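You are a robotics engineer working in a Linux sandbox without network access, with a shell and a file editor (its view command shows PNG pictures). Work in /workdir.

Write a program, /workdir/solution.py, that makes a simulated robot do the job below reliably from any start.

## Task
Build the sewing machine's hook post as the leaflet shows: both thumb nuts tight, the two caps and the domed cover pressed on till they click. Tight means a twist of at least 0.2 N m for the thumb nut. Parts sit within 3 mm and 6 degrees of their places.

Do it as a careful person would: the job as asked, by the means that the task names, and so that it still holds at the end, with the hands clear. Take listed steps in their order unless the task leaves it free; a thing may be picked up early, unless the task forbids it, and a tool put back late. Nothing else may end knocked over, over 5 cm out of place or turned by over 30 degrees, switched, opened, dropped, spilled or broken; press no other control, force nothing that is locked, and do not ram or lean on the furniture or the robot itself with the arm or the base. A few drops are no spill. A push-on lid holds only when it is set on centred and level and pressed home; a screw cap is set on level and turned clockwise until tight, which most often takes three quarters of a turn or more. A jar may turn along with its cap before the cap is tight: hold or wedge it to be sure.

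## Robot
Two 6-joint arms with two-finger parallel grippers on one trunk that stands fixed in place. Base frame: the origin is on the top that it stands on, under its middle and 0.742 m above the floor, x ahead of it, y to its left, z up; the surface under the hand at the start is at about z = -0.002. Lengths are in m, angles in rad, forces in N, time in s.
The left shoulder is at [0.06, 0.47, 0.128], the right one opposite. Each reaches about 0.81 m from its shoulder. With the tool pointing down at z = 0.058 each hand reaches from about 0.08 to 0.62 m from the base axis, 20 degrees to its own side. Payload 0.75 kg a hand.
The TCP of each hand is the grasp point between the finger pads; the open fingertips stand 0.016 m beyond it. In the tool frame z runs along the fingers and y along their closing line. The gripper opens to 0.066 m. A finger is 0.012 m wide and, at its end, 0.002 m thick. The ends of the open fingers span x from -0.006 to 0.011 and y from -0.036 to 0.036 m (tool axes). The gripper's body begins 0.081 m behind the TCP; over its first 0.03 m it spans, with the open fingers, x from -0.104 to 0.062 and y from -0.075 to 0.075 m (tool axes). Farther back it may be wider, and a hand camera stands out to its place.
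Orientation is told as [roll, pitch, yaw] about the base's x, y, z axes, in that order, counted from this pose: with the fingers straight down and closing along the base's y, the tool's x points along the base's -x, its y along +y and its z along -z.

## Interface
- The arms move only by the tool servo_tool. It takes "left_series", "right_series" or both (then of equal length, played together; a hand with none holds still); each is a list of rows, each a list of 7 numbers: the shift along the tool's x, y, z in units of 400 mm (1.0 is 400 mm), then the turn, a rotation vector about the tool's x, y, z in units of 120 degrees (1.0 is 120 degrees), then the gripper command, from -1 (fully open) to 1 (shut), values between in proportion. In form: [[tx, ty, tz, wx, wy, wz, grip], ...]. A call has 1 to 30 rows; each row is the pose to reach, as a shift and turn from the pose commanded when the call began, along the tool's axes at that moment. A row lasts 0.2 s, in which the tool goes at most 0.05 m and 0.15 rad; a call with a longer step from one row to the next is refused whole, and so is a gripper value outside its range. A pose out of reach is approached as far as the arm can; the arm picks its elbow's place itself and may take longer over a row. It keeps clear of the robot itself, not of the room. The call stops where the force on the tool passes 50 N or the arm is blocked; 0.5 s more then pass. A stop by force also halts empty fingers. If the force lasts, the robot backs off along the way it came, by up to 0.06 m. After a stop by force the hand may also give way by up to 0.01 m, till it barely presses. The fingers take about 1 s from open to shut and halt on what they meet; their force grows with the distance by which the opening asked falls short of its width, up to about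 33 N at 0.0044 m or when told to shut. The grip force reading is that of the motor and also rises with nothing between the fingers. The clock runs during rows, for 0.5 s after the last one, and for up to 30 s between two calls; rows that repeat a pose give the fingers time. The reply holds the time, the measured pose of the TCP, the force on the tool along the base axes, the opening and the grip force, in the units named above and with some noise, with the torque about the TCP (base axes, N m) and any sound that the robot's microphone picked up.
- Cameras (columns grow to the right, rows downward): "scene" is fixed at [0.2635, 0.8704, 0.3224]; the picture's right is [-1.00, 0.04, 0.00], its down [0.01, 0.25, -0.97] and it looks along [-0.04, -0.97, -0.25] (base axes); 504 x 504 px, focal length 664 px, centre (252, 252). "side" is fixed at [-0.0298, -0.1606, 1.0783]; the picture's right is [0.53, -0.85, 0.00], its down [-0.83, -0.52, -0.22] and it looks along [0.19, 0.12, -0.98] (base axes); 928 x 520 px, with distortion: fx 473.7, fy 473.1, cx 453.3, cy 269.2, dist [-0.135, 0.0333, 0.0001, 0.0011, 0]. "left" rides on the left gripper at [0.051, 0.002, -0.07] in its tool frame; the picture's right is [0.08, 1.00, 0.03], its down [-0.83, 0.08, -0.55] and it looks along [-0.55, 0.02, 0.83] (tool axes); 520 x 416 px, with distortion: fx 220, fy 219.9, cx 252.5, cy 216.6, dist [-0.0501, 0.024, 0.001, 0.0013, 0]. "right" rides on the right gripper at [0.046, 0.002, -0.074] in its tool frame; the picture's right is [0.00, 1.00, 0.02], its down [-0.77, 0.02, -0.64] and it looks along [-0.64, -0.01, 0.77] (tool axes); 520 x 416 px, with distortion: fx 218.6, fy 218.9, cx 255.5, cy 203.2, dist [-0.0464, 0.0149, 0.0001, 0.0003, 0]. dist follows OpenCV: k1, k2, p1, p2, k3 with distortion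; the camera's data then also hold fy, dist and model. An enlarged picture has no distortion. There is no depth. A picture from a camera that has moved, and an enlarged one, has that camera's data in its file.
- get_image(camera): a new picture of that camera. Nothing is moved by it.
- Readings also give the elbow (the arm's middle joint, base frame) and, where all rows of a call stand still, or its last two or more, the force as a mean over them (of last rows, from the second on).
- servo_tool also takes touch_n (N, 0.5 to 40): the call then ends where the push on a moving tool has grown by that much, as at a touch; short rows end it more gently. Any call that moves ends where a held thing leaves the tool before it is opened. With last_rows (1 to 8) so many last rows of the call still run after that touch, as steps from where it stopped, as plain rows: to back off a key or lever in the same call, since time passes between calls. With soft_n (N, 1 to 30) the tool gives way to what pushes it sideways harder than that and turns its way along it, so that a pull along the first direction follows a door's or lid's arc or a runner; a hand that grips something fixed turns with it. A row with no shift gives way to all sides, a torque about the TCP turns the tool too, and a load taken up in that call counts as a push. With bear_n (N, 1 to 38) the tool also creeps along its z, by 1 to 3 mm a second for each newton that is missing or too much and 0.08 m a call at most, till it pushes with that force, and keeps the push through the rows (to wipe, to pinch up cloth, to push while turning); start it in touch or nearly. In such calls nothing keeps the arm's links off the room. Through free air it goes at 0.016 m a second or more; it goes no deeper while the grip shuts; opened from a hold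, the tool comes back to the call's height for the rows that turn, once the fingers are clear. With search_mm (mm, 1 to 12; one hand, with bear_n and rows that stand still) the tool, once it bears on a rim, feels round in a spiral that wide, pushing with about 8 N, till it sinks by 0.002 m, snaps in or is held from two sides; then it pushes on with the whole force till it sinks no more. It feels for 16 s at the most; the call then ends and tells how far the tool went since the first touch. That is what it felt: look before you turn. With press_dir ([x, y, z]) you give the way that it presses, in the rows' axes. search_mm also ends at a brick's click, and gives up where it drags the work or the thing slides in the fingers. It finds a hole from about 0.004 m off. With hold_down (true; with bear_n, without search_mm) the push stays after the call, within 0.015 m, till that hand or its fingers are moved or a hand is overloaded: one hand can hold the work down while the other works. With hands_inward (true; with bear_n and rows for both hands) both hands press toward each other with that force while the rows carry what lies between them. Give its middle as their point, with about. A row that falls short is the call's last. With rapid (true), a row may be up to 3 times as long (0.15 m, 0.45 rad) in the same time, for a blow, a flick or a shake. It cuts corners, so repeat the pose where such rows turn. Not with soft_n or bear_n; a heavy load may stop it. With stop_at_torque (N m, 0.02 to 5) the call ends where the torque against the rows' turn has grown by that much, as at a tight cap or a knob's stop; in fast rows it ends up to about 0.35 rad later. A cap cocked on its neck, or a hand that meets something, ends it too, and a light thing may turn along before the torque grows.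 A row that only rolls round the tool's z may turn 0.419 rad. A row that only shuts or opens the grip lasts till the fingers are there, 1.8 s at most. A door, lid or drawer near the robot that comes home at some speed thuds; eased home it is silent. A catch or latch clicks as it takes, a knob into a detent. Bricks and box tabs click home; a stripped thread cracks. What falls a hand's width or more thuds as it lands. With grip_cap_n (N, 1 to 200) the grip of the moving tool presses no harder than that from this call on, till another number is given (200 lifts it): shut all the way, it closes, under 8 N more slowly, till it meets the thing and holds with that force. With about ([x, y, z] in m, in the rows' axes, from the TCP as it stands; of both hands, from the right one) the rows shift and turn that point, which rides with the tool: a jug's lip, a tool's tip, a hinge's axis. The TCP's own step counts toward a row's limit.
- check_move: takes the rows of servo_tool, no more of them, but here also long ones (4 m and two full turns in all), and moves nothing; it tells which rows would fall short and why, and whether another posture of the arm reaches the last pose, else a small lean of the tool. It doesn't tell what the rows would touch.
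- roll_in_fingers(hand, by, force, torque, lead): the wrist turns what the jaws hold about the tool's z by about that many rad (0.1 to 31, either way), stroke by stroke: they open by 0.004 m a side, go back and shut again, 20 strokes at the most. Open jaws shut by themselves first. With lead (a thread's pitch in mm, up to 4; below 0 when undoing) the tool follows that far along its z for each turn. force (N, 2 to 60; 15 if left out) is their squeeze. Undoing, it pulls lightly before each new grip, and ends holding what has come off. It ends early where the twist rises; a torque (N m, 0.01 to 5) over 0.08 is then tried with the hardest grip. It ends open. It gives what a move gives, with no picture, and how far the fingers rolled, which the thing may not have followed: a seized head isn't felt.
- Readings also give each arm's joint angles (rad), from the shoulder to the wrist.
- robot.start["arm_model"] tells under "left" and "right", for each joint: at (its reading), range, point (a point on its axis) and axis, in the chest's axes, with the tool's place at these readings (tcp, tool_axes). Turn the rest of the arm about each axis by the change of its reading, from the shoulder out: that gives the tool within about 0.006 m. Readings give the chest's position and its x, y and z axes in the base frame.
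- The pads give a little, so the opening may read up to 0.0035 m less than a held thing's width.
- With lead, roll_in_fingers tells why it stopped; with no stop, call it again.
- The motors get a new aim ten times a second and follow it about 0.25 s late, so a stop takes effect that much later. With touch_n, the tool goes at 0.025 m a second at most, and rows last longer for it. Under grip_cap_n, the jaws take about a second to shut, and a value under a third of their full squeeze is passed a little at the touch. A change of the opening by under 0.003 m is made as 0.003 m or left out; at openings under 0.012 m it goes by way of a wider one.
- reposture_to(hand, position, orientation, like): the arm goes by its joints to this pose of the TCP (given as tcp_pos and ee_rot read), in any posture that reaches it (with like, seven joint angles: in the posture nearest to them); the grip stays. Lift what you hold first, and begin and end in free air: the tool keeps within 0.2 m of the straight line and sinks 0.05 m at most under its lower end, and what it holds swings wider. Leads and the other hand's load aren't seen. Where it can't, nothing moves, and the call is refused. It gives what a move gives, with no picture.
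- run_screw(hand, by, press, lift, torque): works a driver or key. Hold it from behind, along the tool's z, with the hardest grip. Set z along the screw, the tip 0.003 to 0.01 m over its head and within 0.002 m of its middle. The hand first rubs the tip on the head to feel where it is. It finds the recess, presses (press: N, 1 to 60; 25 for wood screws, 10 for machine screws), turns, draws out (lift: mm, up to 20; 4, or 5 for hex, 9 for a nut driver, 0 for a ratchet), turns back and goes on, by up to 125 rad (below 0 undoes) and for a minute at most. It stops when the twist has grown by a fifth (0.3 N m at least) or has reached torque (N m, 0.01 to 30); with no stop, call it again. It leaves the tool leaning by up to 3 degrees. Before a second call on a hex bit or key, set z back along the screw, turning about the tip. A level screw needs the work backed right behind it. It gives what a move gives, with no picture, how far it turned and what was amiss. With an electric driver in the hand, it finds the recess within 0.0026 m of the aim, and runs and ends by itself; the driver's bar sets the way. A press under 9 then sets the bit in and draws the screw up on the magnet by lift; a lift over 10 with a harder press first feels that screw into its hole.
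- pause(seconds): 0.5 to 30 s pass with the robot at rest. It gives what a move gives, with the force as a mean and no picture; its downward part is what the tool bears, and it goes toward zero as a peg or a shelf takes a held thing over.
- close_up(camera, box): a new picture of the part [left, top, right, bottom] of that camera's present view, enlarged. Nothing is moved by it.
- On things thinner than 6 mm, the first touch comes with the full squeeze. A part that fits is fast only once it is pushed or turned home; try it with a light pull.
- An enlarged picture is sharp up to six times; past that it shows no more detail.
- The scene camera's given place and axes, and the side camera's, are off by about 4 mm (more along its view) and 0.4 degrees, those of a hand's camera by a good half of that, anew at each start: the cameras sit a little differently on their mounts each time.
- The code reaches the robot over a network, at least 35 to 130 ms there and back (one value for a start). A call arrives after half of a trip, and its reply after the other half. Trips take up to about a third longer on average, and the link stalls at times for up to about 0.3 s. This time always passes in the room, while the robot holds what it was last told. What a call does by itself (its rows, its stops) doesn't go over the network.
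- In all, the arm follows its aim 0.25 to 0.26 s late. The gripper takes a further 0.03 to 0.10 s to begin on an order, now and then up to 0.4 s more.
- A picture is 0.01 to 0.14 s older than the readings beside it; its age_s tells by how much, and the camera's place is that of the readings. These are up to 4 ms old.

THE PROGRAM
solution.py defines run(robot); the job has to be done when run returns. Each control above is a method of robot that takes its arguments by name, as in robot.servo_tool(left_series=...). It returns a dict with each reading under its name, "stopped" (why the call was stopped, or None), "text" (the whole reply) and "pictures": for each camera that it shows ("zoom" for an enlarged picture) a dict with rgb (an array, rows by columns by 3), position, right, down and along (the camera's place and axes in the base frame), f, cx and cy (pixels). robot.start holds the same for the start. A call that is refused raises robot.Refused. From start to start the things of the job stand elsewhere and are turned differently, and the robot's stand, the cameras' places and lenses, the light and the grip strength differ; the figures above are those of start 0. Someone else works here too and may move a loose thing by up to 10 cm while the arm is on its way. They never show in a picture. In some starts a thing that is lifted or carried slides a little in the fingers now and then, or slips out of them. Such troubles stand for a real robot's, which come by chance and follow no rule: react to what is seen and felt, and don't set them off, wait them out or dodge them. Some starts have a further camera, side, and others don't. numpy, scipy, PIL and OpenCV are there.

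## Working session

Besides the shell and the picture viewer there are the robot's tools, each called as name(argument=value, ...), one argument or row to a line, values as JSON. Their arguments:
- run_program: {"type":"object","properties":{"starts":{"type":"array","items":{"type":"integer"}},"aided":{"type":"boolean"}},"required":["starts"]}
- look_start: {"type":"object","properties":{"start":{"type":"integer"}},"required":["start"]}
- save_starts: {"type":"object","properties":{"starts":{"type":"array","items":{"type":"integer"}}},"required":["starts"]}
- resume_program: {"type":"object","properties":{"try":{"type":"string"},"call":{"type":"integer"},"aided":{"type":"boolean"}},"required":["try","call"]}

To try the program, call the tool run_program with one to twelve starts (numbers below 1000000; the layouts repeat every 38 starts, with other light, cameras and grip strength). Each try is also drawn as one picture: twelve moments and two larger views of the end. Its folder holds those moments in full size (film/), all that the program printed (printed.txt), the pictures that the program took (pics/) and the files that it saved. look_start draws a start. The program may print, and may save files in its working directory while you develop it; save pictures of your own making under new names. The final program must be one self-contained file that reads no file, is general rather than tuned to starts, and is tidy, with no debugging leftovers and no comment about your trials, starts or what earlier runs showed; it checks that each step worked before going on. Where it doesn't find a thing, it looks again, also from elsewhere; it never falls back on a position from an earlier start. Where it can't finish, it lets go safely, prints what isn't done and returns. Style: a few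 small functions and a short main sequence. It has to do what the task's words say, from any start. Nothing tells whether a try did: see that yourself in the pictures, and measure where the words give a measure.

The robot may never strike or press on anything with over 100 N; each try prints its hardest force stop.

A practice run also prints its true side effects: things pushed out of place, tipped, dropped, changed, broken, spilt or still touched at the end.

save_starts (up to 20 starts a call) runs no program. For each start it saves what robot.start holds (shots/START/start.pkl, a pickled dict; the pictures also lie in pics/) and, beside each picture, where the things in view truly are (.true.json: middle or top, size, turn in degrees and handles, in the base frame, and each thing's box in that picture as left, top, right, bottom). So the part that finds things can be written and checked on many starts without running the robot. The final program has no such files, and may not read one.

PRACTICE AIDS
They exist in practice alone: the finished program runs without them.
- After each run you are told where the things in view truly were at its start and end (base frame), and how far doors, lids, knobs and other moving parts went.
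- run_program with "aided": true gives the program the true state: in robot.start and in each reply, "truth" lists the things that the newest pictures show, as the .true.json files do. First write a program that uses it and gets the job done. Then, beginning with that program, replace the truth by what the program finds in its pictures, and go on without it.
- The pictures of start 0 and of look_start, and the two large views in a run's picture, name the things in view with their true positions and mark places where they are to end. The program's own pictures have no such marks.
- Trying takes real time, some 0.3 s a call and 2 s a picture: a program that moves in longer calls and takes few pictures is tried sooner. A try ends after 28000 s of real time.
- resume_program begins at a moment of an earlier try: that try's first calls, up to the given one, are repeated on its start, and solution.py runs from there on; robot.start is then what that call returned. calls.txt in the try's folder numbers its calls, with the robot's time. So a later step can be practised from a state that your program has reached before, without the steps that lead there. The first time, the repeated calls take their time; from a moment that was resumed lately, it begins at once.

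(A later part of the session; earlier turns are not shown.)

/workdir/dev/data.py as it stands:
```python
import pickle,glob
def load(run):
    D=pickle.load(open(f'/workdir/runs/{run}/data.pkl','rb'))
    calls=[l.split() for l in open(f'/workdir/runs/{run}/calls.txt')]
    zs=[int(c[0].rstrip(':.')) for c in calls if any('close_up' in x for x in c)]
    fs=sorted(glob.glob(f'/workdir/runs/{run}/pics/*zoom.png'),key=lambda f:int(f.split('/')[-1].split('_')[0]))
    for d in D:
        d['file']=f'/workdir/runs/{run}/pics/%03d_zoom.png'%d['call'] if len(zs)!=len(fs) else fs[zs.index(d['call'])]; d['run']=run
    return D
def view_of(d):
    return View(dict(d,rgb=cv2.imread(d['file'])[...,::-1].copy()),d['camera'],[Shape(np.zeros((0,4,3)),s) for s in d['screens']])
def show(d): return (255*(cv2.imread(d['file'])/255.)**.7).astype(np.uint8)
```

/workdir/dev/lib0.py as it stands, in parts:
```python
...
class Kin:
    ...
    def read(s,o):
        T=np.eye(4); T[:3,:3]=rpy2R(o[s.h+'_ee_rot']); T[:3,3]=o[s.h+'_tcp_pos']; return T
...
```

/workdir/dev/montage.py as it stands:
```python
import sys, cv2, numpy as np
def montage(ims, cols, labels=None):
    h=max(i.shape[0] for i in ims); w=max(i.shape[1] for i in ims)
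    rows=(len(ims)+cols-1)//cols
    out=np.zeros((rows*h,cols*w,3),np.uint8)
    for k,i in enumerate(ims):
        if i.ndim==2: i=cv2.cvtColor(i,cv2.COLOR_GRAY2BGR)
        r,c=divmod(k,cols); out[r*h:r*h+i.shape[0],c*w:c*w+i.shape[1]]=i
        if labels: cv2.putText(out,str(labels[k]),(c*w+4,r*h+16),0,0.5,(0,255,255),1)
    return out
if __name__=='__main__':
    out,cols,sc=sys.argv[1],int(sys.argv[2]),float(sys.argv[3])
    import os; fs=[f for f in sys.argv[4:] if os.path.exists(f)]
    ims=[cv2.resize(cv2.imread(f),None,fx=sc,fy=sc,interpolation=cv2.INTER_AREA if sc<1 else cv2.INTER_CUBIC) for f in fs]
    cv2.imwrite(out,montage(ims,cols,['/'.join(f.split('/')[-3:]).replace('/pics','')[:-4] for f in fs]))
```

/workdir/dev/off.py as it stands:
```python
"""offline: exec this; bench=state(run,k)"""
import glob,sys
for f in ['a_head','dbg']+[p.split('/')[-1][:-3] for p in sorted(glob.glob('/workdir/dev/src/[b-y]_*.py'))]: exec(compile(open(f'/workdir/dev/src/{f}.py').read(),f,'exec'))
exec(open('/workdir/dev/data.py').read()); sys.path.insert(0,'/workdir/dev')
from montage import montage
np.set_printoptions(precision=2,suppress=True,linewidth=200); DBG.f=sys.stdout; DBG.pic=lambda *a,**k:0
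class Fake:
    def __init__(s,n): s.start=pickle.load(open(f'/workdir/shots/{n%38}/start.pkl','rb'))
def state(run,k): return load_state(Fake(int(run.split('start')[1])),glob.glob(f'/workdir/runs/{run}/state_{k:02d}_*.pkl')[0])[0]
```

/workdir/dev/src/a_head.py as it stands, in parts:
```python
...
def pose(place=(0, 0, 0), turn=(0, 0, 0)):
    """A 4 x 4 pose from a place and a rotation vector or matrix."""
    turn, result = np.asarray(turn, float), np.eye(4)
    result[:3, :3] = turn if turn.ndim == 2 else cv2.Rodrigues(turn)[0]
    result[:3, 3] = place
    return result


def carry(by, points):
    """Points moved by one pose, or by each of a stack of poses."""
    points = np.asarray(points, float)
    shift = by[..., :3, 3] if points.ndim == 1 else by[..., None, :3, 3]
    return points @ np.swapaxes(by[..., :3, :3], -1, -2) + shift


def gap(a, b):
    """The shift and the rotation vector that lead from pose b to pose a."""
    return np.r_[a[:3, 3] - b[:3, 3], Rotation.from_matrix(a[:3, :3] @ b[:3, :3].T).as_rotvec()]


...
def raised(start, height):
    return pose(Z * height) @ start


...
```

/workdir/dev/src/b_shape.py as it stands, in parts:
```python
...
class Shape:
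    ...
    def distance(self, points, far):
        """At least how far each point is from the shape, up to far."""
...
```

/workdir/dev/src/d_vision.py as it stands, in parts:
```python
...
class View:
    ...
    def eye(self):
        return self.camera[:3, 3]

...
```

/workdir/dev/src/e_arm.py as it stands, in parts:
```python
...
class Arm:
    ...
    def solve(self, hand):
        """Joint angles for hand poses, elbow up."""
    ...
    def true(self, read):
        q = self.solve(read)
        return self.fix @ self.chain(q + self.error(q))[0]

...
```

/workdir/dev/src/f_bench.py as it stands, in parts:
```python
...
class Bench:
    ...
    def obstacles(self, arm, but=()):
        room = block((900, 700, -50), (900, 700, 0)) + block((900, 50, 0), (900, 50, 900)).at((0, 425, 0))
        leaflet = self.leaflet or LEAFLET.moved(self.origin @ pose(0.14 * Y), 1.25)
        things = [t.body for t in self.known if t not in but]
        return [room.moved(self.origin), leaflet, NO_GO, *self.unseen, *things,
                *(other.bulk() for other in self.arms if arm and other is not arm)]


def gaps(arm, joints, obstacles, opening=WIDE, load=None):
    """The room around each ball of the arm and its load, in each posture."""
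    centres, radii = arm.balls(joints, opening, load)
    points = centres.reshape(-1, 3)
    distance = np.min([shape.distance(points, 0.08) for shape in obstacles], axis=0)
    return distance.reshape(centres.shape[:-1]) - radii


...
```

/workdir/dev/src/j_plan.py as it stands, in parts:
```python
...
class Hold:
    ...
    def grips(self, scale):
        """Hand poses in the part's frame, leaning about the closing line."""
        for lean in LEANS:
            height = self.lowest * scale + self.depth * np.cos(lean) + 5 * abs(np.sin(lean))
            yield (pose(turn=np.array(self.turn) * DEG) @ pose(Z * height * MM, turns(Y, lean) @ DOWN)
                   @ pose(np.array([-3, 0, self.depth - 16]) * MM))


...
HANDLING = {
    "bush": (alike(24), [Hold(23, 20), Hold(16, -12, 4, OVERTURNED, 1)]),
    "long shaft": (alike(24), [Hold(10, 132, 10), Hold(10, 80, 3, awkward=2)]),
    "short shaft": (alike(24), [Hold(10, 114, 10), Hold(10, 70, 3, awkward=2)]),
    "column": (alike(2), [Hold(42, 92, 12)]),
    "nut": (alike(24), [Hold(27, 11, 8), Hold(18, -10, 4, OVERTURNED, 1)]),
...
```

```bash
cd /workdir && cat dev/src/h_survey.py
```

```text
# ---------------------------------------------------------------- finding the parts

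ROUND = ["bush", "long shaft", "short shaft", "nut", "bearing", "hook", "bobbin", "bobbin cap", "wheel", "dome"]
LARGE = ["column", "long shaft", "short shaft", "shaft block", "head plate", "wheel block"]
TINTS = {"nut": (-1.35, -0.05), "bobbin cap": (-1.05, -0.05), "short shaft": (-1.45, 0.05), "long shaft": (-0.1, 0.1),
         "head plate": (-0.35, -0.35), "bush": (-0.6, 0.95), "bearing": (-0.4, 0.45), "wheel": (-0.85, 1.2),
         "shaft block": (-0.4, 0.55), "wheel block": (-0.45, 0.65)}
VETO = -0.08
UPRIGHT, LYING, ON_SIDE, OVERTURNED = (0, 0, 0), (0, 90, 0), (90, 0, 0), (0, 180, 0)
IN_BLOCK = {"long shaft": (UPRIGHT, 6), "short shaft": (UPRIGHT, 6), "wheel": (LYING, 6.3)}
RESTS = {"bush": [UPRIGHT, (0, 78.4, 0), OVERTURNED], "long shaft": [(0, 94.1, 0)], "short shaft": [(0, 94.8, 0)],
         "column": [UPRIGHT, ON_SIDE], "nut": [UPRIGHT, LYING, (0, 71.5, 0), OVERTURNED], "head plate": [UPRIGHT, ON_SIDE, (-90, 0, 0)],
         "bearing": [UPRIGHT, LYING], "hook": [UPRIGHT, LYING], "bobbin": [UPRIGHT, LYING], "bobbin cap": [UPRIGHT, LYING],
         "wheel": [UPRIGHT, LYING], "needle cap": [UPRIGHT, LYING, ON_SIDE], "dome": [LYING, UPRIGHT, OVERTURNED]}


def table_spots(bench):
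    """Points all over the bare table."""
    spots = carry(bench.origin, list(itertools.product(np.arange(-0.6, 0.61, 0.03), np.arange(-0.39, 0.37, 0.03), [0.01])))
    return spots[np.minimum(TRUNK.distance(spots, 0.01), LEAFLET.moved(bench.origin @ pose(0.18 * Y)).distance(spots, 0.01)) > 0]


def sharpness(eye, spots):
    """How well, from 0 to 1, things at the spots can be told from an eye."""
    sight = eye - spots
    return np.clip((0.65 - norm(sight, axis=-1)) / 0.2, 0, 1) * np.clip((unit(sight)[..., 2] - 0.45) / 0.25, 0, 1)


def overview(bench, spots, worth, earlier):
    """A wide picture, from a new place, that shows most of the spots by their worth."""
    options = []
    for arm, other in bench.arms, bench.arms[::-1]:
        fingers, stands = both_fingers(FINGER, WIDE - 12 * MM), sum(bench.screens(), other.bulk(hand=home(other)))
        for hand in vantages(bench, arm, bench.random.choice(spots, 600, p=worth / worth.sum()), 0.24, 0.44, 35 * DEG)[:90]:
            eye, (x, y, z) = carry(hand, arm.mount[:3, 3]), carry(inv(hand @ arm.mount), spots).T
            gains = worth * (abs(x) < 1.05 * z) * (abs(y) < 0.8 * z) * sharpness(eye, spots) * np.sqrt(abs(z) / norm([x, y, z], axis=0))
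            clear = (stands + fingers.moved(hand) + arm.bulk(False, hand)).thickness(spots[gains > 0], eye) < MM
            novelty = min([1, *(norm(eye - view.eye) / 0.12 for view in earlier[-8:])])
            options.append((gains[gains > 0] @ clear * novelty * (0.8 if parked(arm) else 1), arm, hand))
    if not options:
        raise Trouble("there is nowhere to look from")
    _, arm, hand = max(options, key=lambda option: option[0])
    take_turn(bench, arm)
    travel(bench, arm, hand)
    view = arm.look_around()
    view.screens += [other.bulk(other is not arm).moved(inv(view.camera)) for other in bench.arms]
    return view


def find_leaflet(bench, views):
    """The leaflet's bulk: its front and sides are the outermost long edges behind the plate."""
    def outermost(starts, run):
        points = carry(bench.origin, starts[:, None] + np.linspace(0, 1, 40)[:, None] * run).reshape(-1, 3)
        scores = np.zeros(len(starts))
        for view in views:
            seen, strength = view.shows(points, [TRUNK]), np.zeros(len(points))
            if seen.any():
                pixels, along, _ = view.strokes(points[seen], bench.origin[:3, :3] @ run / 40)
                strength[seen] = view.crossings(pixels, along, 3)[1].max(1)
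            scores = np.maximum(scores, strength.reshape(-1, 40).sum(1) / (seen.reshape(-1, 40).sum(1) + 10))
        return starts[(scores > 0.5).argmax()]

    front = outermost(np.linspace([-0.14, 0.135, 0], [-0.14, 0.21, 0], 38), 0.28 * X)[1]
    slope = np.array([0, 0.205, 0.283])
    ends = [outermost(np.linspace([0.28 * s, front, 0], [0.14 * s, front, 0], 70), 0.6 * slope) for s in (-1, 1)]
    return bulk_of(carry(bench.origin, [end + step for end in ends for step in (-0.01 * Z, slope, slope * Y)]))


def rests(bench, name, tilt, lift=0, count=None):
    """Poses of a thing on the table, with its middle over the base frame's origin, turned every way."""
    rest = pose(turn=np.array(tilt) * DEG)
    corners = carry(rest, bench.shape(name).corners)
    low, high = corners.min(0), corners.max(0)
    rest[:3, 3] = *-(low + high)[:2] / 2, bench.level + lift * MM * bench.scale - low[2]
    count = 1 if name in ROUND and abs(rest[2, 2]) > 0.99 else count or int(12 + 260 * (high - low)[:2].max())
    return [pose(turn=Z * 2 * np.pi * k / count) @ rest for k in range(count)]


def likely_rests(bench, name, fallen):
    """How a thing is laid out and, if it may have fallen, how else it can lie."""
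    ways = [IN_BLOCK[name]] if name in IN_BLOCK else []
    ways += [(tilt, 0) for tilt in RESTS.get(name, [UPRIGHT])]
    return [rest for way in (ways if fallen else ways[:1]) for rest in rests(bench, name, *way)]


def busy_pixels(bench, view, known):
    """Pixels, on a coarse grid, with edges where the table should be bare."""
    strength = cv2.dilate(edge_map(view, 3).max(0), np.ones((5, 5)))
    pixels = np.argwhere(strength[2::5, 2::5] > 0.6)[:, ::-1] * 15 + 7
    rays = np.c_[(pixels - view.centre) / view.f, np.ones(len(pixels))] @ view.camera[:3, :3].T
    points = view.eye + rays * (bench.level + 5 * MM - view.eye[2]) / np.minimum(rays[:, 2:], -0.01)
    x, y, _ = carry(inv(bench.origin), points).T
    bare = (abs(x) < 0.62) & (abs(y + 0.02) < 0.39) & (sharpness(view.eye, points) > 0)
    for shift in np.array([X, -X, Y, -Y]) * 6 * MM:
        bare[bare] = view.shows(points[bare] + shift, known)
    return pixels[bare]


def fit_on_table(view, shape, guess, others=(), blur=4, doubt=spread([5, 5, 2], [0.5, 0.5, 5])):
    """A fit whose doubt is told along the base frame's axes."""
    upright = pose(turn=guess[:3, :3])
    match = fit([view], shape.moved(upright), pose(guess[:3, 3]), doubt, others, blur)
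    match.pose = match.pose @ upright
    return match


def likeness(view, thing):
    """How well, from 0 to 1, a thing's lightness and redness against the table agree with its kind."""
    inner = view.project(thing.body.edges[:, 0] - MM * thing.body.edges[:, 2:].sum(1))
    outer = view.project(thing.pose[:3, 3] + turns(Z, np.arange(60)) @ X * np.linspace(0.04, 0.1, 60)[:, None])
    own, around = (cv2.remap(view.tone, p[None].astype(np.float32), None, cv2.INTER_LINEAR)[0] + 5 for p in (inner, outer))
    ratio = np.log(np.median(own, axis=0) / np.percentile(around, 70, axis=0))
    light, red = TINTS.get(thing.name, (-0.15, 0))
    thing.tint = ratio.mean(), ratio[0] - ratio[2]  #D
    return np.exp(-((ratio.mean() - light) / 0.8) ** 4 - ((ratio[0] - ratio[2] - red) / (0.25 + 0.3 * max(red, 0))) ** 4)


def judge(view, guess, screens, blur):
    """How much a picture speaks for (above 0) or against a thing near a guess, with what length of edge, and the thing as seen."""
    match = fit_on_table(view, guess.shape, guess.pose, [MATS, *screens], blur)
    thing = replace(guess, pose=match.pose)
    merit = match.quality * min(likeness(view, thing) + 0.5, 1) - (0.66 if thing.name == "bobbin cap" else 0.5)
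    thing.q = match.quality  #D
    return merit * (view.shows(thing.body.edges[::5, 0] + 8 * MM * Z, screens).mean() > 0.6), match.length, thing


def candidates(bench, view, name, pixels, screens, fallen):
    """What the picture says of the most likely things of one kind around the pixels."""
    shape, guesses, tried = bench.shape(name), [], []
    slack = 5 if np.ptp(shape.corners, axis=0)[:2].max() > 0.1 else 3
    cells = (np.unique(pixels // (30 * slack), axis=0) + 0.5) * 30 * slack
    for rest in likely_rests(bench, name, fallen):
        middle = carry(rest, shape.edges[:, 0].mean(0))
        guesses += [pose(view.hit(cell, middle) - middle) @ rest for cell in cells]
    for _, guess in sweep(view, shape, guesses, 19 * slack, slack, keep=40):
        if len(tried) < 16 and sum(norm((guess - other)[:3, 3]) < 15 * MM for other in tried) < 2:
            tried.append(guess)
            yield judge(view, Thing(name, shape, guess), screens, 1.5 * slack)


def spot_things(bench, view, names, fallen):
    """The things that best explain one wide picture, the large ones first, and what those suggest."""
    things = []
    for group in [n for n in LARGE if n in names], [n for n in SHAPES if n in names and n not in LARGE]:
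        screens = bench.screens() + [t.body for t in things]
        pixels = busy_pixels(bench, view, screens)
        claims = [claim for name in group for claim in candidates(bench, view, name, pixels, screens, name in fallen)]
        for merit, _, thing in sorted(claims, key=lambda claim: -(claim[0] + 0.05) * claim[1]):
            wanted = sum(t.name == thing.name for t in things) <= names.count(thing.name)
            if merit > 0 and wanted and not any(map(thing.overlaps, bench.known + things)):
                things.append(thing)
    slot, shafts = pose(19 * MM * bench.scale * Z, 90 * DEG * Y), ["long shaft", "short shaft"]
    return (things + [Thing(name, bench.shape(name), t.pose) for t in things if t.name in shafts for name in shafts]
            + [Thing("wheel", bench.shape("wheel"), t.pose @ slot) for t in bench.known + things if t.name == "wheel block"])


def vote(bench, view, hunch):
    """How much a picture speaks for a hunch that came from another one, and the thing as it shows there."""
    if sharpness(view.eye, hunch.middle) < 0.1 or not view.inside(view.project(hunch.middle)):
        return 0, hunch
    screens = bench.screens([t for t in bench.loose if t.overlaps(hunch)])
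    guesses = [nudge(hunch.pose, np.r_[0, 0, 0, Z * a * DEG]) for a in (0, -6, 6)]
    guess = sweep(view, hunch.shape, guesses, 10 * MM * view.f / norm(view.eye - hunch.middle), 3)[0][1]
    merit, _, seen = judge(view, replace(hunch, pose=guess), screens, 4.5)
    return max(merit, VETO), seen


def poll(bench, hunches, views):
    """Let each picture that has not yet done so vote on each hunch."""
    for index, view in enumerate(views):
        for hunch, votes in hunches.items():
            if len(votes) == index:
                votes.append(vote(bench, view, hunch))


def settle_on(bench, sought, hunches):
    """Take for each thing that is sought the best hunch that two pictures support and nothing else claims.

    The longer the search has lasted, the more a picture counts that is merely not against a hunch.
    """
    def merits(hunch):
        plain = np.array([merit for merit, _ in hunches[hunch]])
        return plain + 0.01 * max(len(plain) - 9, 0) * (plain != 0) * (plain > VETO)

    for thing in sought:
        thing.astray = True
    for hunch in sorted(hunches, key=lambda hunch: (hunch.name not in LARGE, -merits(hunch).sum())):
        seen = hunches[hunch][merits(hunch).argmax()][1]
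        free = not any(map(seen.overlaps, bench.known)) and sum(map(seen.matches, bench.mirages)) < 2
        if free and merits(hunch).sum() > 0.18 and (merits(hunch) > 0).sum() > 1:
            for thing in [t for t in sought if t.astray and t.name == hunch.name][:1]:
                thing.pose, thing.rise, thing.astray, thing.stuck = seen.pose, seen.rise, False, False


def survey(bench):
    """Look over the table until each thing that is astray has been found."""
    def around(things, width):
        return sum(np.exp(-(norm(spots[:, :2] - t.middle[:2], axis=1) / width) ** 2) for t in things)

    sought, spots, views, hunches = [t for t in bench.loose if t.astray], table_spots(bench), [], {}
    looks, first, bench.unseen = np.zeros(len(spots)), bench.leaflet is None, [HEADROOM]
    likely = around(sought[:1], 0.39 if first else 0.22) + 0.01
    while names := [t.name for t in sought if t.astray]:
        if len(views) == 24:
            raise Trouble("not found: " + ", ".join(names))
        hints = [h for h, votes in hunches.items() if h.name in names and sum(v[0] for v in votes) > 0]
        views.append(thrice(overview, bench, spots, likely * 0.2 ** looks + 10 * around(hints, 0.045) * 0.3 ** looks, views))
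        bench.leaflet = find_leaflet(bench, views[:10]) if first else bench.leaflet
        for thing in spot_things(bench, views[-1], names, [t.name for t in sought if t.handled or len(views) > 9]):
            if not any(map(thing.matches, hunches)):
                hunches[thing] = []
        poll(bench, hunches, views)
        settle_on(bench, sought, hunches)
        looks += views[-1].shows(spots, bench.screens()) * sharpness(views[-1].eye, spots)
        DBG.pano(bench, views[-1], len(views), [t.name for t in sought if t.astray], hunches)  #D
    bench.unseen = []
```

```bash
cd /workdir && cat dev/src/k_work.py dev/src/dbg.py
```

```text
# ---------------------------------------------------------------- taking and placing

def locate(bench, arm, thing, least):
    """Measure a loose thing's pose from close by; it may lean on something."""
    others = [MATS, *(t.body for t in bench.known if t is not thing)]
    view = arm.look(thing.body.corners, 25)
    reach = 14 * MM * view.f / norm(view.eye - thing.middle)
    guesses = [nudge(thing.pose, np.r_[0, 0, 0, Z * a * DEG]) for a in (0, -5, 5)]
    guesses = [thing.pose] + [guess for _, guess in sweep(view, thing.shape, guesses, reach, 4, others, keep=2)]
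    match = max((fit_on_table(view, thing.shape, guess, others, 6) for guess in guesses), key=lambda m: m.quality)
    if thing.handled:
        leaning = fit_on_table(view, thing.shape, match.pose, others, 10, spread(5, 6))
        match = leaning if leaning.quality > match.quality + 0.05 else match
    DBG.log('pre', thing.name, match.quality, gap(match.pose, thing.pose) * 1e3); DBG.pic('pre', view, [thing.shape.moved(match.pose)], others); DBG.keep('pre', view, name=thing.name, pose=match.pose, scale=bench.scale)  #D
    if match.quality < least:
        bench.mirages.append(replace(thing))
        raise Lost(thing, "is not where it was")
    thing.pose = match.pose if thing.name not in ROUND else nudge(thing.pose, np.r_[
        (match.pose - thing.pose)[:3, 3], swing(thing.pose[:3, 2], match.pose[:3, 2])])


def take(bench, arm, thing, grip, width):
    """Pick a thing up, after a last look at where it is."""
    take_turn(bench, arm)
    hold, arm.jaws = inv(thing.pose) @ grip, min(width + 12 * MM, WIDE)
    travel(bench, arm, raised(grip, 45 * MM))
    for height, least in (45 * MM, 0.4), (22 * MM, 0.45):
        arm.settle(raised(thing.pose @ hold, height), 4 * MM)
        locate(bench, arm, thing, least)
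    thing.handled, thing.astray = True, False
    arm.settle(raised(thing.pose @ hold, 15 * MM), 2 * MM, PAD)
    arm.settle(thing.pose @ hold, 0.8 * MM, PAD, 1.2 * MM)
    arm.set_jaws(0)
    DBG.log('gripped', arm.opening * 1e3, width * 1e3, gap(arm.hand, thing.pose @ hold) * 1e3)  #D
    if abs(arm.opening + MM - width) > 4 * MM:
        raise Trouble(f"the fingers missed the {thing.name}")
    arm.load, arm.grasp, arm.held_width = thing, inv(arm.hand) @ thing.pose, arm.opening
    arm.grasp[1, 3] = inv(hold)[1, 3]
    arm.slide(raised(arm.hand, thing.rise + 25 * MM), 8 * MM)
    see_load(arm, arm.look(carry(arm.hand @ arm.grasp, thing.shape.corners), 20))


def see_load(arm, view, others=()):
    """Measure how the load sits between the fingers, unless it is hidden; it may have slid or swung about the pads."""
    shape, pad = arm.load.shape.moved(pose(-PAD) @ arm.grasp), arm.hand @ pose(PAD)
    if view.misses(shape.moved(pad), others):
        DBG.log('pick', 'HIDDEN')  #D
        return
    doubt = spread([1.5, 0.3, 1.5], [0.5, 2, 0.5])
    match = fit([view], shape, pad, doubt, others, blur=10)
    if match.quality < 0.6:
        guesses = [pad @ pose([x * MM, 0, z * MM], Y * a * DEG) for x in (-4, 0, 4) for z in (-4, 0, 4, 8) for a in range(-32, 33, 4)]
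        for _, guess in sweep(view, shape, guesses, 8, 4, plane=view.camera[:3, 2]):
            other = fit([view], shape, guess, doubt, others)
            match = other if other.quality > max(match.quality + 0.08, 0.5) else match
    DBG.log('load', match.quality, gap(inv(pad) @ match.pose, np.eye(4)) * 1e3); DBG.pic('load', view, [shape.moved(match.pose), *others]); DBG.keep('load', view, name=arm.load.name, hand=arm.hand, grasp=arm.grasp, fix=arm.fix)  #D
    arm.grasp = inv(arm.hand) @ match.pose @ pose(-PAD) @ arm.grasp


def align(bench, arm, body, host):
    """Correct the hand's pose, and that of its load, by a picture of the work around a body and of the part that bears it."""
    held = [arm.load.shape.moved(arm.hand @ arm.grasp)] if arm.load else []
    view = arm.look(np.concatenate([shape.corners for shape in [body, *held]]), 45)
    work = sum((t.body for t in bench.built[1:]), bench.built[0].body)
    pivot = pose([*body.corners.mean(0)[:2], body.corners[:, 2].min()])
    match = fit([view], work.moved(inv(pivot)), arm.fix @ pivot, spread([1, 1, 0.3], [0.02, 0.02, 0.15]), held or [body], blur=10)
    DBG.log('align', match.quality, gap(match.pose, arm.fix @ pivot) * 1e3)  #D
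    if match.quality > 0.4:
        arm.fix = pivot @ inv(match.pose) @ arm.fix
        view.camera = arm.hand @ arm.mount
    if host is not bench.built[0]:
        rest = [t.body for t in bench.built if t is not host] + (held or [body])
        match = fit([view], host.shape, host.pose, spread([0.3, 0.3, 0.01], [0.01, 0.01, 0.3]), rest)
        DBG.log('host', host.name, match.quality, gap(match.pose, host.pose) * 1e3)  #D
        host.pose = match.pose if match.quality > 0.5 else host.pose
    if held:
        see_load(arm, view, [work])
    return view, work


def sink(arm, tip, target, push, guided=np.inf, floor=-4 * MM):
    """Lower a frame that rides with the hand, circling a little, until it clicks, bears or is down to the floor.

    It bears with the given force only once it is within the guided height of the target.
    """
    phases, wrist = np.arange(1, 9) / 8, pose(-arm.links[2] * Z)
    circle = np.c_[np.cos(8 * phases), np.sin(8 * phases), 0 * phases] * np.sin(np.pi * phases)[:, None]
    free, level, wound, idle = arm.lag, (arm.hand @ tip)[2, 3], 0.0, np.clip(arm.force[2], 0, 8)
    for _ in range(60):
        now = arm.hand @ tip
        left = now[2, 3] - target[2, 3]
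        DBG.log('  sink', gap(target, now) * 1e3, arm.force, arm.reply[arm.side + '_ft_torque'], arm.lag * 1e3)  #D
        if wound and arm.force[2] > idle + max(push * (left < guided), 5) or left < floor or arm.clicked:
            break
        more = max(now[2, 3] - level - 3 * MM, 0) - wound
        wound += more
        step = 0.6 * gap(arm.trimmed(raised(target, left) @ inv(tip), tip[:3, 3]) @ tip, now) + more * arm.give(tip[:3, 3])
        if arm.force[2] > 20:
            step[:2] += 0.1 * MM * (arm.force - np.clip(arm.force, -6, 6))[:2]
        step[2] = -3 * MM - min(wound / 3, 4 * MM)
        level += step[2]
        if not arm.send([nudge(now, step * share) @ inv(tip) @ wrist @ pose(turn=0.008 * (wound > 0) * turn) @ inv(wrist)
                         for share, turn in zip(phases, circle)]):
            break
    if wound:
        arm.send([arm.hand] * 6, lag=free)
        DBG.log('  relaxed', gap(target, arm.hand @ tip) * 1e3, arm.force)  #D


def insert(bench, arm, place, host, seat):
    """Let the load down into its seat on the host, trying around the seat's middle if it catches."""
    body = arm.load.shape.moved(host.pose @ seat)

    def hover(height, slack, aside=np.eye(4)):
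        arm.settle(raised(aside @ host.pose @ seat @ inv(arm.grasp), height), slack, arm.grasp[:3, 3])

    align(bench, arm, body, host)
    hover(place.rise + 10 * MM, 2 * MM)
    for attempt in range(7):
        hover(place.gate + 8 * MM, 2 * MM)
        align(bench, arm, body, host)
        aside = pose(turns(Z, 2.4 * attempt) @ X * 1.2 * MM * (attempt > 1))
        hover(place.gate + 3 * MM, 0.6 * MM, aside)
        sink(arm, arm.grasp, aside @ host.pose @ seat, min(place.push + 3 * attempt, FIRM),
             place.gate - 2.5 * MM, -4 * MM if place.push else place.drop)
        align(bench, arm, body, host)
        left = (arm.hand @ arm.grasp - place.pose)[2, 3]
        DBG.log('left', left * 1e3)  #D
        if arm.clicked or left < place.drop + (1.8 + 0.3 * attempt) * MM:
            return
        DBG.shot('stuck', place.pose[:3, 3])  #D
    raise Trouble(f"the {arm.load.name} does not go in")


def put(bench, arm, place):
    """Bring the load over its place, let it down into it and let go."""
    thing, host, grip = arm.load, place.host or bench.built[0], inv(arm.grasp)
    ways = np.min([effort(bench, arm, thing, replace(place, drop=place.drop + extra * MM), grip[None], arm.opening) + extra / 2
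                   for extra in (0, 2, 6)], axis=0)
    if np.isinf(ways.min()):
        raise Trouble(f"the {thing.name} sits badly in the fingers")
    seat = inv(host.pose) @ place.pose @ HANDLING[thing.name][0][ways.argmin()]
    travel(bench, arm, raised(host.pose @ seat @ grip, place.rise + HOVER))
    try:
        insert(bench, arm, place, host, seat)
    except Lost:  # it may well have dropped into its place; the next look tells
        thing.pose = host.pose @ seat
        DBG.log('pick', 'LOST OVER PLACE')  #D
    thing.rise = place.rise
    let_go(bench, arm)


def rise_clear(arm, obstacles, opening):
    """Go straight up until the hand, opened so far, and its load are clear of the obstacles."""
    load = arm.load and arm.load.shape.moved(arm.grasp)
    for _ in range(9):
        if clearance(arm, arm.solve(arm.hand), obstacles, opening, load) < 8 * MM:
            arm.slide(raised(arm.hand, 20 * MM), 8 * MM)


def let_go(bench, arm):
    """Open the fingers a little and lift the hand off."""
    if arm.load:
        arm.unload()
    arm.set_jaws(arm.opening + 11 * MM)
    arm.slide(raised(arm.hand, 40 * MM), 8 * MM)
    rise_clear(arm, [t.body for t in bench.built], WIDE - 12 * MM)
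    arm.set_jaws(WIDE)


def offset(bench, thing, place):
    """How far a part that was put in its place stands above it; None if it does not show there."""
    highest = np.clip((thing.pose - place.pose)[2, 3], 0, place.gate)
    view, work = align(bench, bench.active, thing.shape.moved(raised(place.pose, highest / 2)), place.host)
    guesses = [thing.pose] + [raised(place.pose, height) for height in np.arange(0, highest + MM, 3 * MM)]
    if thing.name == "bearing":
        guesses += [nudge(guess, np.r_[0, 0, 0, cock]) for guess in guesses[2:] for cock in turns(Z, np.arange(6)) @ X * 16 * DEG]
    match = max((fit_on_table(view, thing.shape, guess, [work], 10, spread([0.4, 0.4, 3], 1.5)) for guess in guesses),
                key=lambda m: m.quality)
    miss, least = gap(match.pose, place.pose), 0.38 if thing.name == "nut" else 0.55
    DBG.log('CHECK', thing.name, match.quality, match.length, miss[:3] * 1e3, swing(match.pose[:3, 2], place.pose[:3, 2]) / DEG, view.visible(thing.shape.moved(match.pose), [work]).sum() / (1 + view.visible(thing.shape.moved(match.pose)).sum())); DBG.pic('check', view, [thing.shape.moved(match.pose), work]); DBG.keep('check', view, name=thing.name, pose=thing.pose, place=place.pose)  #D
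    if match.quality < least or norm(miss[:2]) > 4 * MM or miss[2] < -3 * MM or view.misses(thing.shape.moved(match.pose), [work]):
        return None
    thing.pose, thing.astray = match.pose, False
    return miss[2]


def is_down(bench, thing, place, allowed=2.5 * MM):
    """Whether a part stands no higher than allowed in its place, seen from other sides if there is doubt."""
    heights = []
    for _ in range(4):
        if (height := offset(bench, thing, place)) is not None:
            heights.append(height)
            if not allowed < height < allowed + 3 * MM:
                break
        hands = vantages(bench, bench.active, [thing.middle] * 300, 0.15, 0.22, 10 * DEG)
        for hand in hands[hands[:, 2, 2] > -0.85][:1]:
            travel(bench, bench.active, hand)
    if not (heights or thing.stuck):
        raise Lost(thing, "is not in its place")
    return min(heights, default=allowed) < allowed


# ---------------------------------------------------------------- pressing and turning

def press(bench, thing, place, aside):
    """Press on a part with the fingertips, so far aside of its middle, and toward its high side if it is cocked."""
    arm, hand, tip = plan_press(bench, thing, place)
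    take_turn(bench, arm)
    travel(bench, arm, raised(hand, 35 * MM))
    height = max(offset(bench, thing, place) or (thing.pose - place.pose)[2, 3], 0)
    across = np.cross(Z, hand[:3, 1])
    hand = pose(across * np.clip(aside - 15 * MM * across @ thing.pose[:3, 2], -3.5 * MM, 3.5 * MM)) @ hand
    arm.set_jaws(PRESS_SPAN * bench.scale)
    arm.settle(raised(hand, height + 8 * MM), 2 * MM, tip)
    align(bench, arm, thing.body, place.host)
    arm.settle(raised(hand, height + 4 * MM), 0.8 * MM, tip)
    sink(arm, pose(tip), hand @ pose(tip), FIRM + 12)
    DBG.log('pressed', arm.clicked, arm.opening * 1e3)  #D
    arm.slide(raised(arm.hand, 30 * MM), 8 * MM)
    arm.set_jaws(WIDE)


def press_home(bench, thing, place):
    """Press a cap until it clicks, or a part that sits tight until it is seen to be down."""
    for aside in np.array([0, 0, 1.5, -1.5, 3, -3]) * MM:
        press(bench, thing, place, aside)
        if bench.clicked or thing.stuck and is_down(bench, thing, place):
            return
    raise Trouble(f"the {thing.name} does not go home")


def tighten(bench, nut, place):
    """Screw a nut down stroke by stroke until it resists with more than the twist that is asked for, and then some."""
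    arm, hands = plan_stroke(bench, nut, place)
    take_turn(bench, arm)
    arm.set_jaws(45 * MM)
    travel(bench, arm, raised(hands[0], 30 * MM))
    height, stops = 6 * MM, 0
    for stroke in range(90):
        if stroke % 5 == 0 or stops:
            height = np.clip(offset(bench, nut, place) or height, 0, 8 * MM)
        last = stops >= 2 and height < 3 * MM
        arm.settle(raised(hands[0], height), 2 * MM, PAD)
        free = arm.lag
        arm.set_jaws(0)
        arm.send(raised(hands[1:4] if last else hands[1:], height - 2 * MM), lag=free, stop_at_torque=TIGHT * (1.8 if last else 1.05))
        stops = (stops + 1) * ("torque grew" in arm.reply["text"])
        DBG.log('twist', stroke, stops, -arm.torque @ arm.hand[:3, 2], arm.opening * 1e3)  #D
        arm.send([arm.hand] * 2, lag=free)
        if last:
            return let_go(bench, arm)
        arm.set_jaws(45 * MM)
        reached = norm(hands - arm.hand, axis=(1, 2)).argmin()
        arm.send(raised(hands[reached::-1], height + 2 * MM), lag=free)
    raise Trouble("the nut does not get tight")


class _Debug:
    def __init__(s): s.t0=time.time(); s.n=0; s.seen={}; s.calls=0; s.data=[]; s.moves=[]; s.truth=None; s.sim=0; s.verbose=False
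    def wrap(s,robot):
        np.set_printoptions(precision=2,suppress=True,linewidth=200)
        class W:
            start=robot.start; Refused=robot.Refused
            def __getattr__(w,name):
                def f(**k):
                    s.calls+=1; o=getattr(robot,name)(**k)
                    s.truth=o.get('truth') or s.truth; s.seen.update({(t['name'],tuple(t['centre'])):t for t in o.get('truth') or []}); s.sim=o.get('time_s',s.sim); return o
                return f
        s.truth=robot.start.get('truth'); s.robot=W(); s.f=open('log.txt','w'); return s.robot
    def log(s,*a):
        print('[%d %.0fs %.0fr]'%(s.calls,s.sim,time.time()-s.t0),*[('%.4g'%x if isinstance(x,float) else x) for x in a],file=s.f,flush=True)
    def call(s,arm,n,opt):
        o=arm.reply; s.moves.append(dict(call=s.calls,side=arm.side,n=n,aim=arm.solve(arm.aim),q=arm.solve(arm.read),F=arm.force,T=o[arm.side+'_ft_torque'],fn=[f.name for f in traceback.extract_stack()][-5:-1])); extra=[l for l in o['text'].split('\n') if not l.startswith(('time_s','left_','right_','chest','left joints','right joints'))]
        if extra or s.verbose: s.log('   ',arm.side[0],n,opt or '',(arm.hand[:3,3]*1e3).round(1),'F',arm.force,'T',o[arm.side+'_ft_torque'],'w',arm.opening*1e3,o[arm.side+'_grip_force'],*extra)
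    def pic(s,tag,view,shapes=(),others=()):
        cv2.imwrite('v%04d_%s.jpg'%(s.calls,tag.replace(' ','_')),overlay(view,list(shapes),others),[1,90])
    def keep(s,tag,view,**k):
        s.data.append(dict(tag=tag,call=s.calls,f=view.f,cx=view.centre[0]+.5,cy=view.centre[1]+.5,camera=view.camera,screens=[x.moved(view.camera).solids for x in view.screens],**k))
    def pano(s,bench,view,i,names,hunches):
        s.n+=1; cv2.imwrite('pano%d.png'%s.n,view.rgb[...,::-1]); s.keep('pano',view,i=s.n,known=[(t.name,t.pose) for t in bench.known],names=names,origin=bench.origin,scale=bench.scale,leaflet=bench.leaflet.solids,hunches=[(t.name,t.pose,[round(x[0],2) for x in v]) for t,v in hunches.items()]); pickle.dump(s.data.pop(),open('pano%d.pkl'%s.n,'wb')); s.log('pano',s.n,'missing',len(names),names if len(names)<5 else '')
        if not names and s.truth:
            T=[(TRUE_NAMES.get(t['name']),np.array(t['centre'])) for t in s.seen.values()]
            s.log('SURVEY',i,[(t.name,round(d*1e3)) for t in bench.loose if not t.astray for d in [min([norm(c-t.middle) for n,c in T if n==t.name],default=0)] if d>.012])
    def dump(s):
        if s.truth:
            s.seen={}
            for cam in s.robot.start['pictures']:
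                if cam in('scene','side'): s.robot.get_image(camera=cam)
            pickle.dump(list(s.seen.values()),open('end.pkl','wb'))
        s.log('END'); pickle.dump(s.data,open('data.pkl','wb')); pickle.dump(s.moves,open('moves.pkl','wb'))
    def where(s,name):
        if s.truth:
            s.seen={}
            for cam in 'scene','side','left','right':
                try: s.robot.get_image(camera=cam)
                except s.robot.Refused: pass
            s.log('WHERE',[(name,(np.array(t['centre'])*1e3).round().tolist(),t['tilt'],t['yaw']) for t in s.seen.values() if TRUE_NAMES.get(t['name'])==name])
    def absent(s,bench,step):
        p=step.place(bench); s.log('ABSENT'); offset(bench,Thing(step.name,bench.shape(step.name),p.pose),p)
    def shot(s,tag,P,k=6,cams=('scene','side')):
        for cam in cams:
            p=s.robot.start['pictures'].get(cam)
            if p is None: continue
            d=np.array(P)-p['position']; x,y=d@p['right']/(d@p['along']),d@p['down']/(d@p['along']); r=x*x+y*y
            if 'dist' in p: m=1+p['dist'][0]*r+p['dist'][1]*r*r; x*=m; y*=m
            H,W=p['rgb'].shape[:2]; u=np.clip(x*p['f']+p['cx'],W/2/k,W-W/2/k); v=np.clip(y*p['f']+p['cy'],H/2/k,H-H/2/k)
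            z=s.robot.close_up(camera=cam,box=[int(u-W/2/k),int(v-H/2/k),int(u+W/2/k),int(v+H/2/k)])['pictures']['zoom']
            im=z['rgb'][...,::-1]; c=max(0,(im.shape[1]-520)//2)
            cv2.imwrite('v%04d_%s_%s.jpg'%(s.calls,tag.replace(' ','_'),cam),(255*(im[:,c:c+520]/255.)**.7).astype(np.uint8),[1,90])
DBG=_Debug()
TRUE_NAMES={'flanged bush':'bush','short feed shaft':'short shaft','long hook shaft':'long shaft','post column':'column','head plate':'head plate','ball bearing':'bearing','rotary hook':'hook','green bobbin':'bobbin','feed wheel':'wheel','thumb nut':'nut','bobbin cap':'bobbin cap','needle plate cap':'needle cap','domed cover':'dome','shaft block':'shaft block','slotted block':'wheel block'}
def from_truth(bench,truth):
    T={}
    for t in truth:
        n=TRUE_NAMES.get(t['name'])
        if n and 'block' not in n:
            sh=bench.shape(n); c=sh.corners; R=turns(Z,t['yaw']*DEG)@(turns(Y,np.pi/2) if n in('dome','wheel') else np.eye(3))
            bench.loose.append(Thing(n,sh,pose(t['centre']-R@(c.min(0)+c.max(0))/2,R))); T[n]=bench.loose[-1].pose
    a,b=T['long shaft'][:3,3],T['short shaft'][:3,3]
    bench.loose.append(Thing('shaft block',bench.shape('shaft block'),pose([*((a+b)/2)[:2],bench.level],Z*np.arctan2(*(a-b)[1::-1]))))
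    bench.loose.append(Thing('wheel block',bench.shape('wheel block'),pose([*T['wheel'][:2,3],bench.level],T['wheel'][:3,:3]@turns(Y,-np.pi/2))))
    bench.unseen=[]
    c=[t for t in truth if t['name']=='post column'][0]; DBG.log('true scale',c['size'][0]/.194,'level',c['foot_top_z'][0])
def save_state(bench,k):
    th=lambda L:[(t.name,t.pose,t.seat,t.rise) for t in L]; DBG.log('STEP',k); DBG.log('mem',resource.getrusage(0).ru_maxrss//1024)
    pickle.dump(dict(k=k,calls=DBG.calls,scale=bench.scale,origin=bench.origin,built=th(bench.built),loose=th(bench.loose),leaflet=bench.leaflet and bench.leaflet.solids,
        arms=[{n:getattr(a,n) for n in('errors','mount','seen_mount','given_mount','shoulder','links','limits')}|dict(lens=dict(a.lens,rgb=a.lens['rgb'][...,:0])) for a in bench.arms]),open('state_%02d_%d.pkl'%(k,DBG.calls),'wb'))
def load_state(robot,f):
    S=pickle.load(open(f,'rb')); bench=object.__new__(Bench); bench.arms=[]
    for side,d in zip(('left','right'),S['arms']):
        a=object.__new__(Arm); a.__dict__.update(d,robot=robot,side=side,clicked=False,fix=np.eye(4),jaws=WIDE,load=None,grasp=None); a.note(robot.start); a.aim=a.read; bench.arms.append(a)
    bench.__dict__.update(random=np.random.default_rng(0),scale=S['scale'],origin=S['origin'],leaflet=S['leaflet'] and Shape(np.zeros((0,4,3)),S['leaflet']),unseen=[],active=None,sightings=[],letdowns=[],mirages=[])
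    bench.built,bench.loose=([Thing(n,bench.shape(n),*p) for n,*p in S[k]] for k in('built','loose')); DBG.calls=S['calls']
    return bench,S['k']
RESUME=None
```

```bash
cd /workdir && ls runs/034_start37 | head -30 && cat > /tmp/a37.py <<'E'
exec(open('/workdir/dev/off.py').read()); exec(open('/workdir/dev/m_main.py').read())
bench=state('034_start37',8)
th=[t for t in bench.loose if t.name=='bearing'][0]
print('origin',gap(bench.origin,np.eye(4)),bench.scale)
print('bearing',th.pose[:3,3], 'in plate frame',carry(inv(bench.origin),th.pose[:3,3]))
print('leaflet corners (plate)',carry(inv(bench.origin),bench.leaflet.corners).round(3).tolist())
print('dist to leaflet',bench.leaflet.distance(np.array([th.middle]),1.0))
for t in bench.loose: print(t.name,(t.middle*1e3).round())
hold=HANDLING['bearing'][1][0]; grips=np.array(list(hold.grips(bench.scale)))
for arm in bench.arms:
    hands=th.pose@HANDLING['bearing'][0][:,None]@grips
    joints=arm.solve(np.array([raised(hands,h) for h in np.linspace(0,.045,3)]))
    ease=arm.ease(joints).min(0)
    print(arm.side,'fair',(ease>0).sum())
    ok=ease>0
    if ok.any():
        for k,o in enumerate(bench.obstacles(None,[th])):
            r=gaps(arm,joints[:,ok],[o],.032).min(0).min(1)
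            if (r<.0002).any(): print('  obstacle',k,'blocks',(r<.0002).sum(),'max room',r.max())
E
python3 /tmp/a37.py; grep -i -A6 '"leaflet' shots/37/pics/*scene.true.json | head -20
```

```text
calls.txt
data.pkl
end.pkl
film
film.png
log.txt
moves.pkl
pano1.pkl
pano1.png
pano10.pkl
pano10.png
pano11.pkl
pano11.png
pano12.pkl
pano12.png
pano13.pkl
pano13.png
pano14.pkl
pano14.png
pano15.pkl
pano15.png
pano16.pkl
pano16.png
pano17.pkl
pano17.png
pano18.pkl
pano18.png
pano19.pkl
pano19.png
pano2.pkl
origin [ 0.33 -0.04 -0.01  0.    0.   -1.42] 1.0264678169334476
bearing [ 0.59 -0.24 -0.01] in plate frame [ 0.24  0.23 -0.  ]
leaflet corners (plate) [[-0.201, 0.184, -0.01], [-0.201, 0.389, 0.283], [-0.201, 0.389, 0.0], [0.278, 0.184, -0.01], [0.278, 0.389, 0.283], [0.278, 0.389, 0.0]]
dist to leaflet [-0.01]
bearing [ 593. -236.   -7.]
hook [202.  69.   4.]
bobbin [ 84. 223.  -5.]
bobbin cap [449. -38.  -7.]
wheel [314. 214.  11.]
needle cap [ 184. -122.   -1.]
dome [233. -73.  10.]
shaft block [ 427. -368.    6.]
wheel block [318. 214.  -1.]
left fair 0
right fair 119
  obstacle 0 blocks 61 max room 0.0019120472735825284
  obstacle 1 blocks 119 max room -0.024161401124299094
  obstacle 3 blocks 5 max room 0.04
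  obstacle 8 blocks 2 max room 0.04
  obstacle 18 blocks 15 max room 0.04
```

```bash
cd /workdir && cat dev/t_pano.py; cat > /tmp/lf.py <<'E'
exec(open('/workdir/dev/off.py').read())
import json
seen=set()
for r in sorted(glob.glob('runs/03[0-4]_start*'))[::-1]:
    n=int(r.split('start')[1])
    f=glob.glob(r+'/state_00_*.pkl')
    if not f or n in seen: continue
    seen.add(n)
    S=pickle.load(open(f[0],'rb')); c=carry(inv(S['origin']),S['leaflet'][0][2])
    print(r[5:],'x %.3f %.3f front %.3f'%(c[:,0].min(),c[:,0].max(),c[:,1].min()),'s %.2f'%S['scale'],end=' | ' if len(seen)%2 else '\n')
E
python3 /tmp/lf.py; python3 dev/montage.py /tmp/m.png 3 0.33 runs/034_start37/pano{1,2,3,4,5,6}.png
```

```text
"""exec after off.py: pano(run,i)->(bench,view,meta)"""
def pano(run,i):
    d=pickle.load(open(f'/workdir/runs/{run}/pano{i}.pkl','rb')); rgb=np.ascontiguousarray(cv2.imread(f'/workdir/runs/{run}/pano{i}.png')[...,::-1])
    v=View(dict(rgb=rgb,f=d['f'],cx=d['cx'],cy=d['cy']),d['camera'],[Shape(np.zeros((0,4,3)),s) for s in d['screens']])
    b=Bench(Fake(int(run.split('start')[1]))); b.scale=d['scale']; b.origin=d['origin']; b.leaflet=Shape(np.zeros((0,4,3)),d['leaflet'])
    b.loose=[Thing(n,b.shape(n),p) for n,p in d['known'][1:]]; b.built=[Thing('plate',b.shape('plate'),b.origin,b.origin)]
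    return b,v,d
034_start37 x -0.201 0.278 front 0.184 s 1.03 | 034_start36 x -0.181 0.211 front 0.178 s 0.93
034_start35 x -0.215 0.207 front 0.171 s 0.99 | 034_start34 x -0.280 0.199 front 0.163 s 0.94
034_start31 x -0.280 0.223 front 0.174 s 1.07 | 034_start29 x -0.227 0.172 front 0.186 s 0.97
034_start28 x -0.223 0.179 front 0.186 s 0.94 | 034_start25 x -0.280 0.193 front 0.163 s 0.98
034_start22 x -0.144 0.213 front 0.174 s 1.06 | 034_start18 x -0.241 0.217 front 0.176 s 0.99
033_start33 x -0.187 0.256 front 0.178 s 0.99 | 033_start27 x -0.227 0.227 front 0.178 s 1.03
033_start26 x -0.219 0.235 front 0.176 s 0.98 | 033_start23 x -0.229 0.203 front 0.167 s 0.96
033_start21 x -0.187 0.280 front 0.192 s 1.02 | 032_start7 x -0.260 0.183 front 0.161 s 1.05
032_start6 x -0.221 0.223 front 0.178 s 0.98 | 032_start5 x -0.211 0.213 front 0.180 s 1.04
032_start4 x -0.235 0.166 front 0.186 s 1.07 | 032_start3 x -0.162 0.241 front 0.147 s 0.93
032_start2 x -0.189 0.239 front 0.149 s 0.98 | 032_start17 x -0.280 0.142 front 0.186 s 0.96
032_start16 x -0.231 0.280 front 0.180 s 1.01 | 032_start14 x -0.227 0.229 front 0.171 s 0.97
032_start1 x -0.280 0.254 front 0.171 s 1.04 | 031_start8 x -0.195 0.233 front 0.167 s 1.06
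031_start20 x -0.219 0.217 front 0.174 s 0.94 | 031_start19 x -0.280 0.223 front 0.178 s 1.05
031_start13 x -0.235 0.229 front 0.171 s 1.03 | 031_start12 x -0.197 0.209 front 0.174 s 1.07
031_start10 x -0.197 0.280 front 0.186 s 1.00 | 031_start0 x -0.191 0.280 front 0.186 s 1.06
030_start9 x -0.280 0.280 front 0.174 s 0.98 | 030_start32 x -0.193 0.223 front 0.171 s 0.98
030_start30 x -0.227 0.225 front 0.174 s 1.07 | 030_start24 x -0.239 0.280 front 0.153 s 0.94
030_start15 x -0.215 0.211 front 0.180 s 1.06 | 030_start11 x -0.225 0.211 front 0.167 s 0.99
```

View /tmp/m.png

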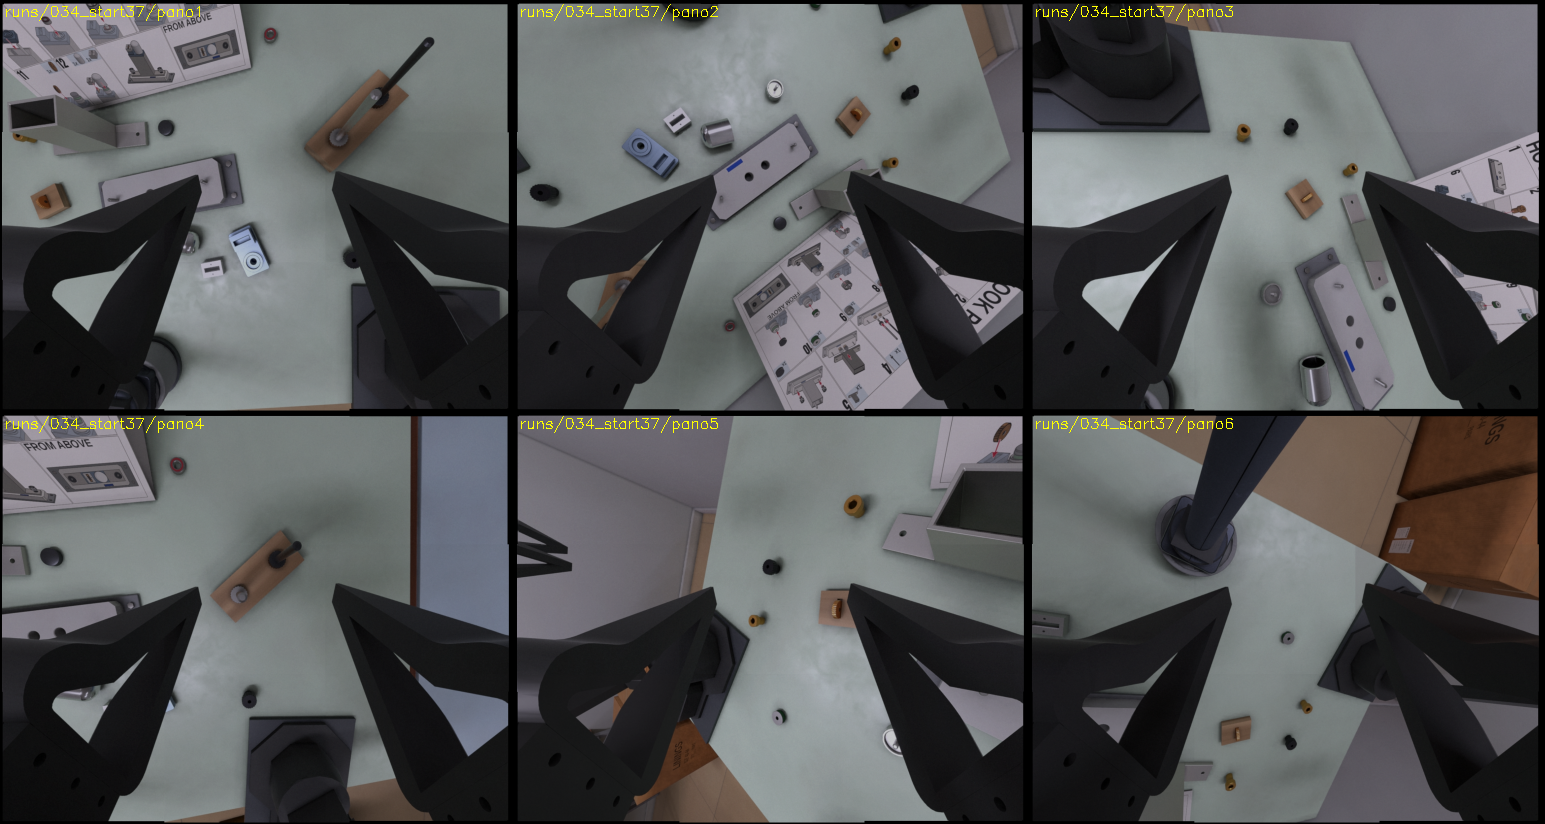

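```bash
cd /workdir && ls shots/37/pics; python3 - <<'E'
import json,glob,numpy as np
for n in range(38):
    T={}
    for f in glob.glob(f'shots/{n}/pics/*.true.json'):
        d=json.load(open(f)); d=d if isinstance(d,list) else d.get('things',d)
        for t in d: T[t['name']]=t
    if n==37: print(list(T)); print({k:v for k,v in T.items() if 'leaf' in k or 'instr' in k})
E
```

```text
000_left.json
000_left.png
000_left.true.json
000_right.json
000_right.png
000_right.true.json
000_scene.json
000_scene.png
000_scene.true.json
000_side.json
000_side.png
000_side.true.json
['flanged bush', 'short feed shaft', 'long hook shaft', 'post column', 'head plate', 'ball bearing', 'rotary hook', 'green bobbin', 'feed wheel', 'thumb nut', 'bobbin cap', 'needle plate cap', 'domed cover', 'slotted block']
{}
```

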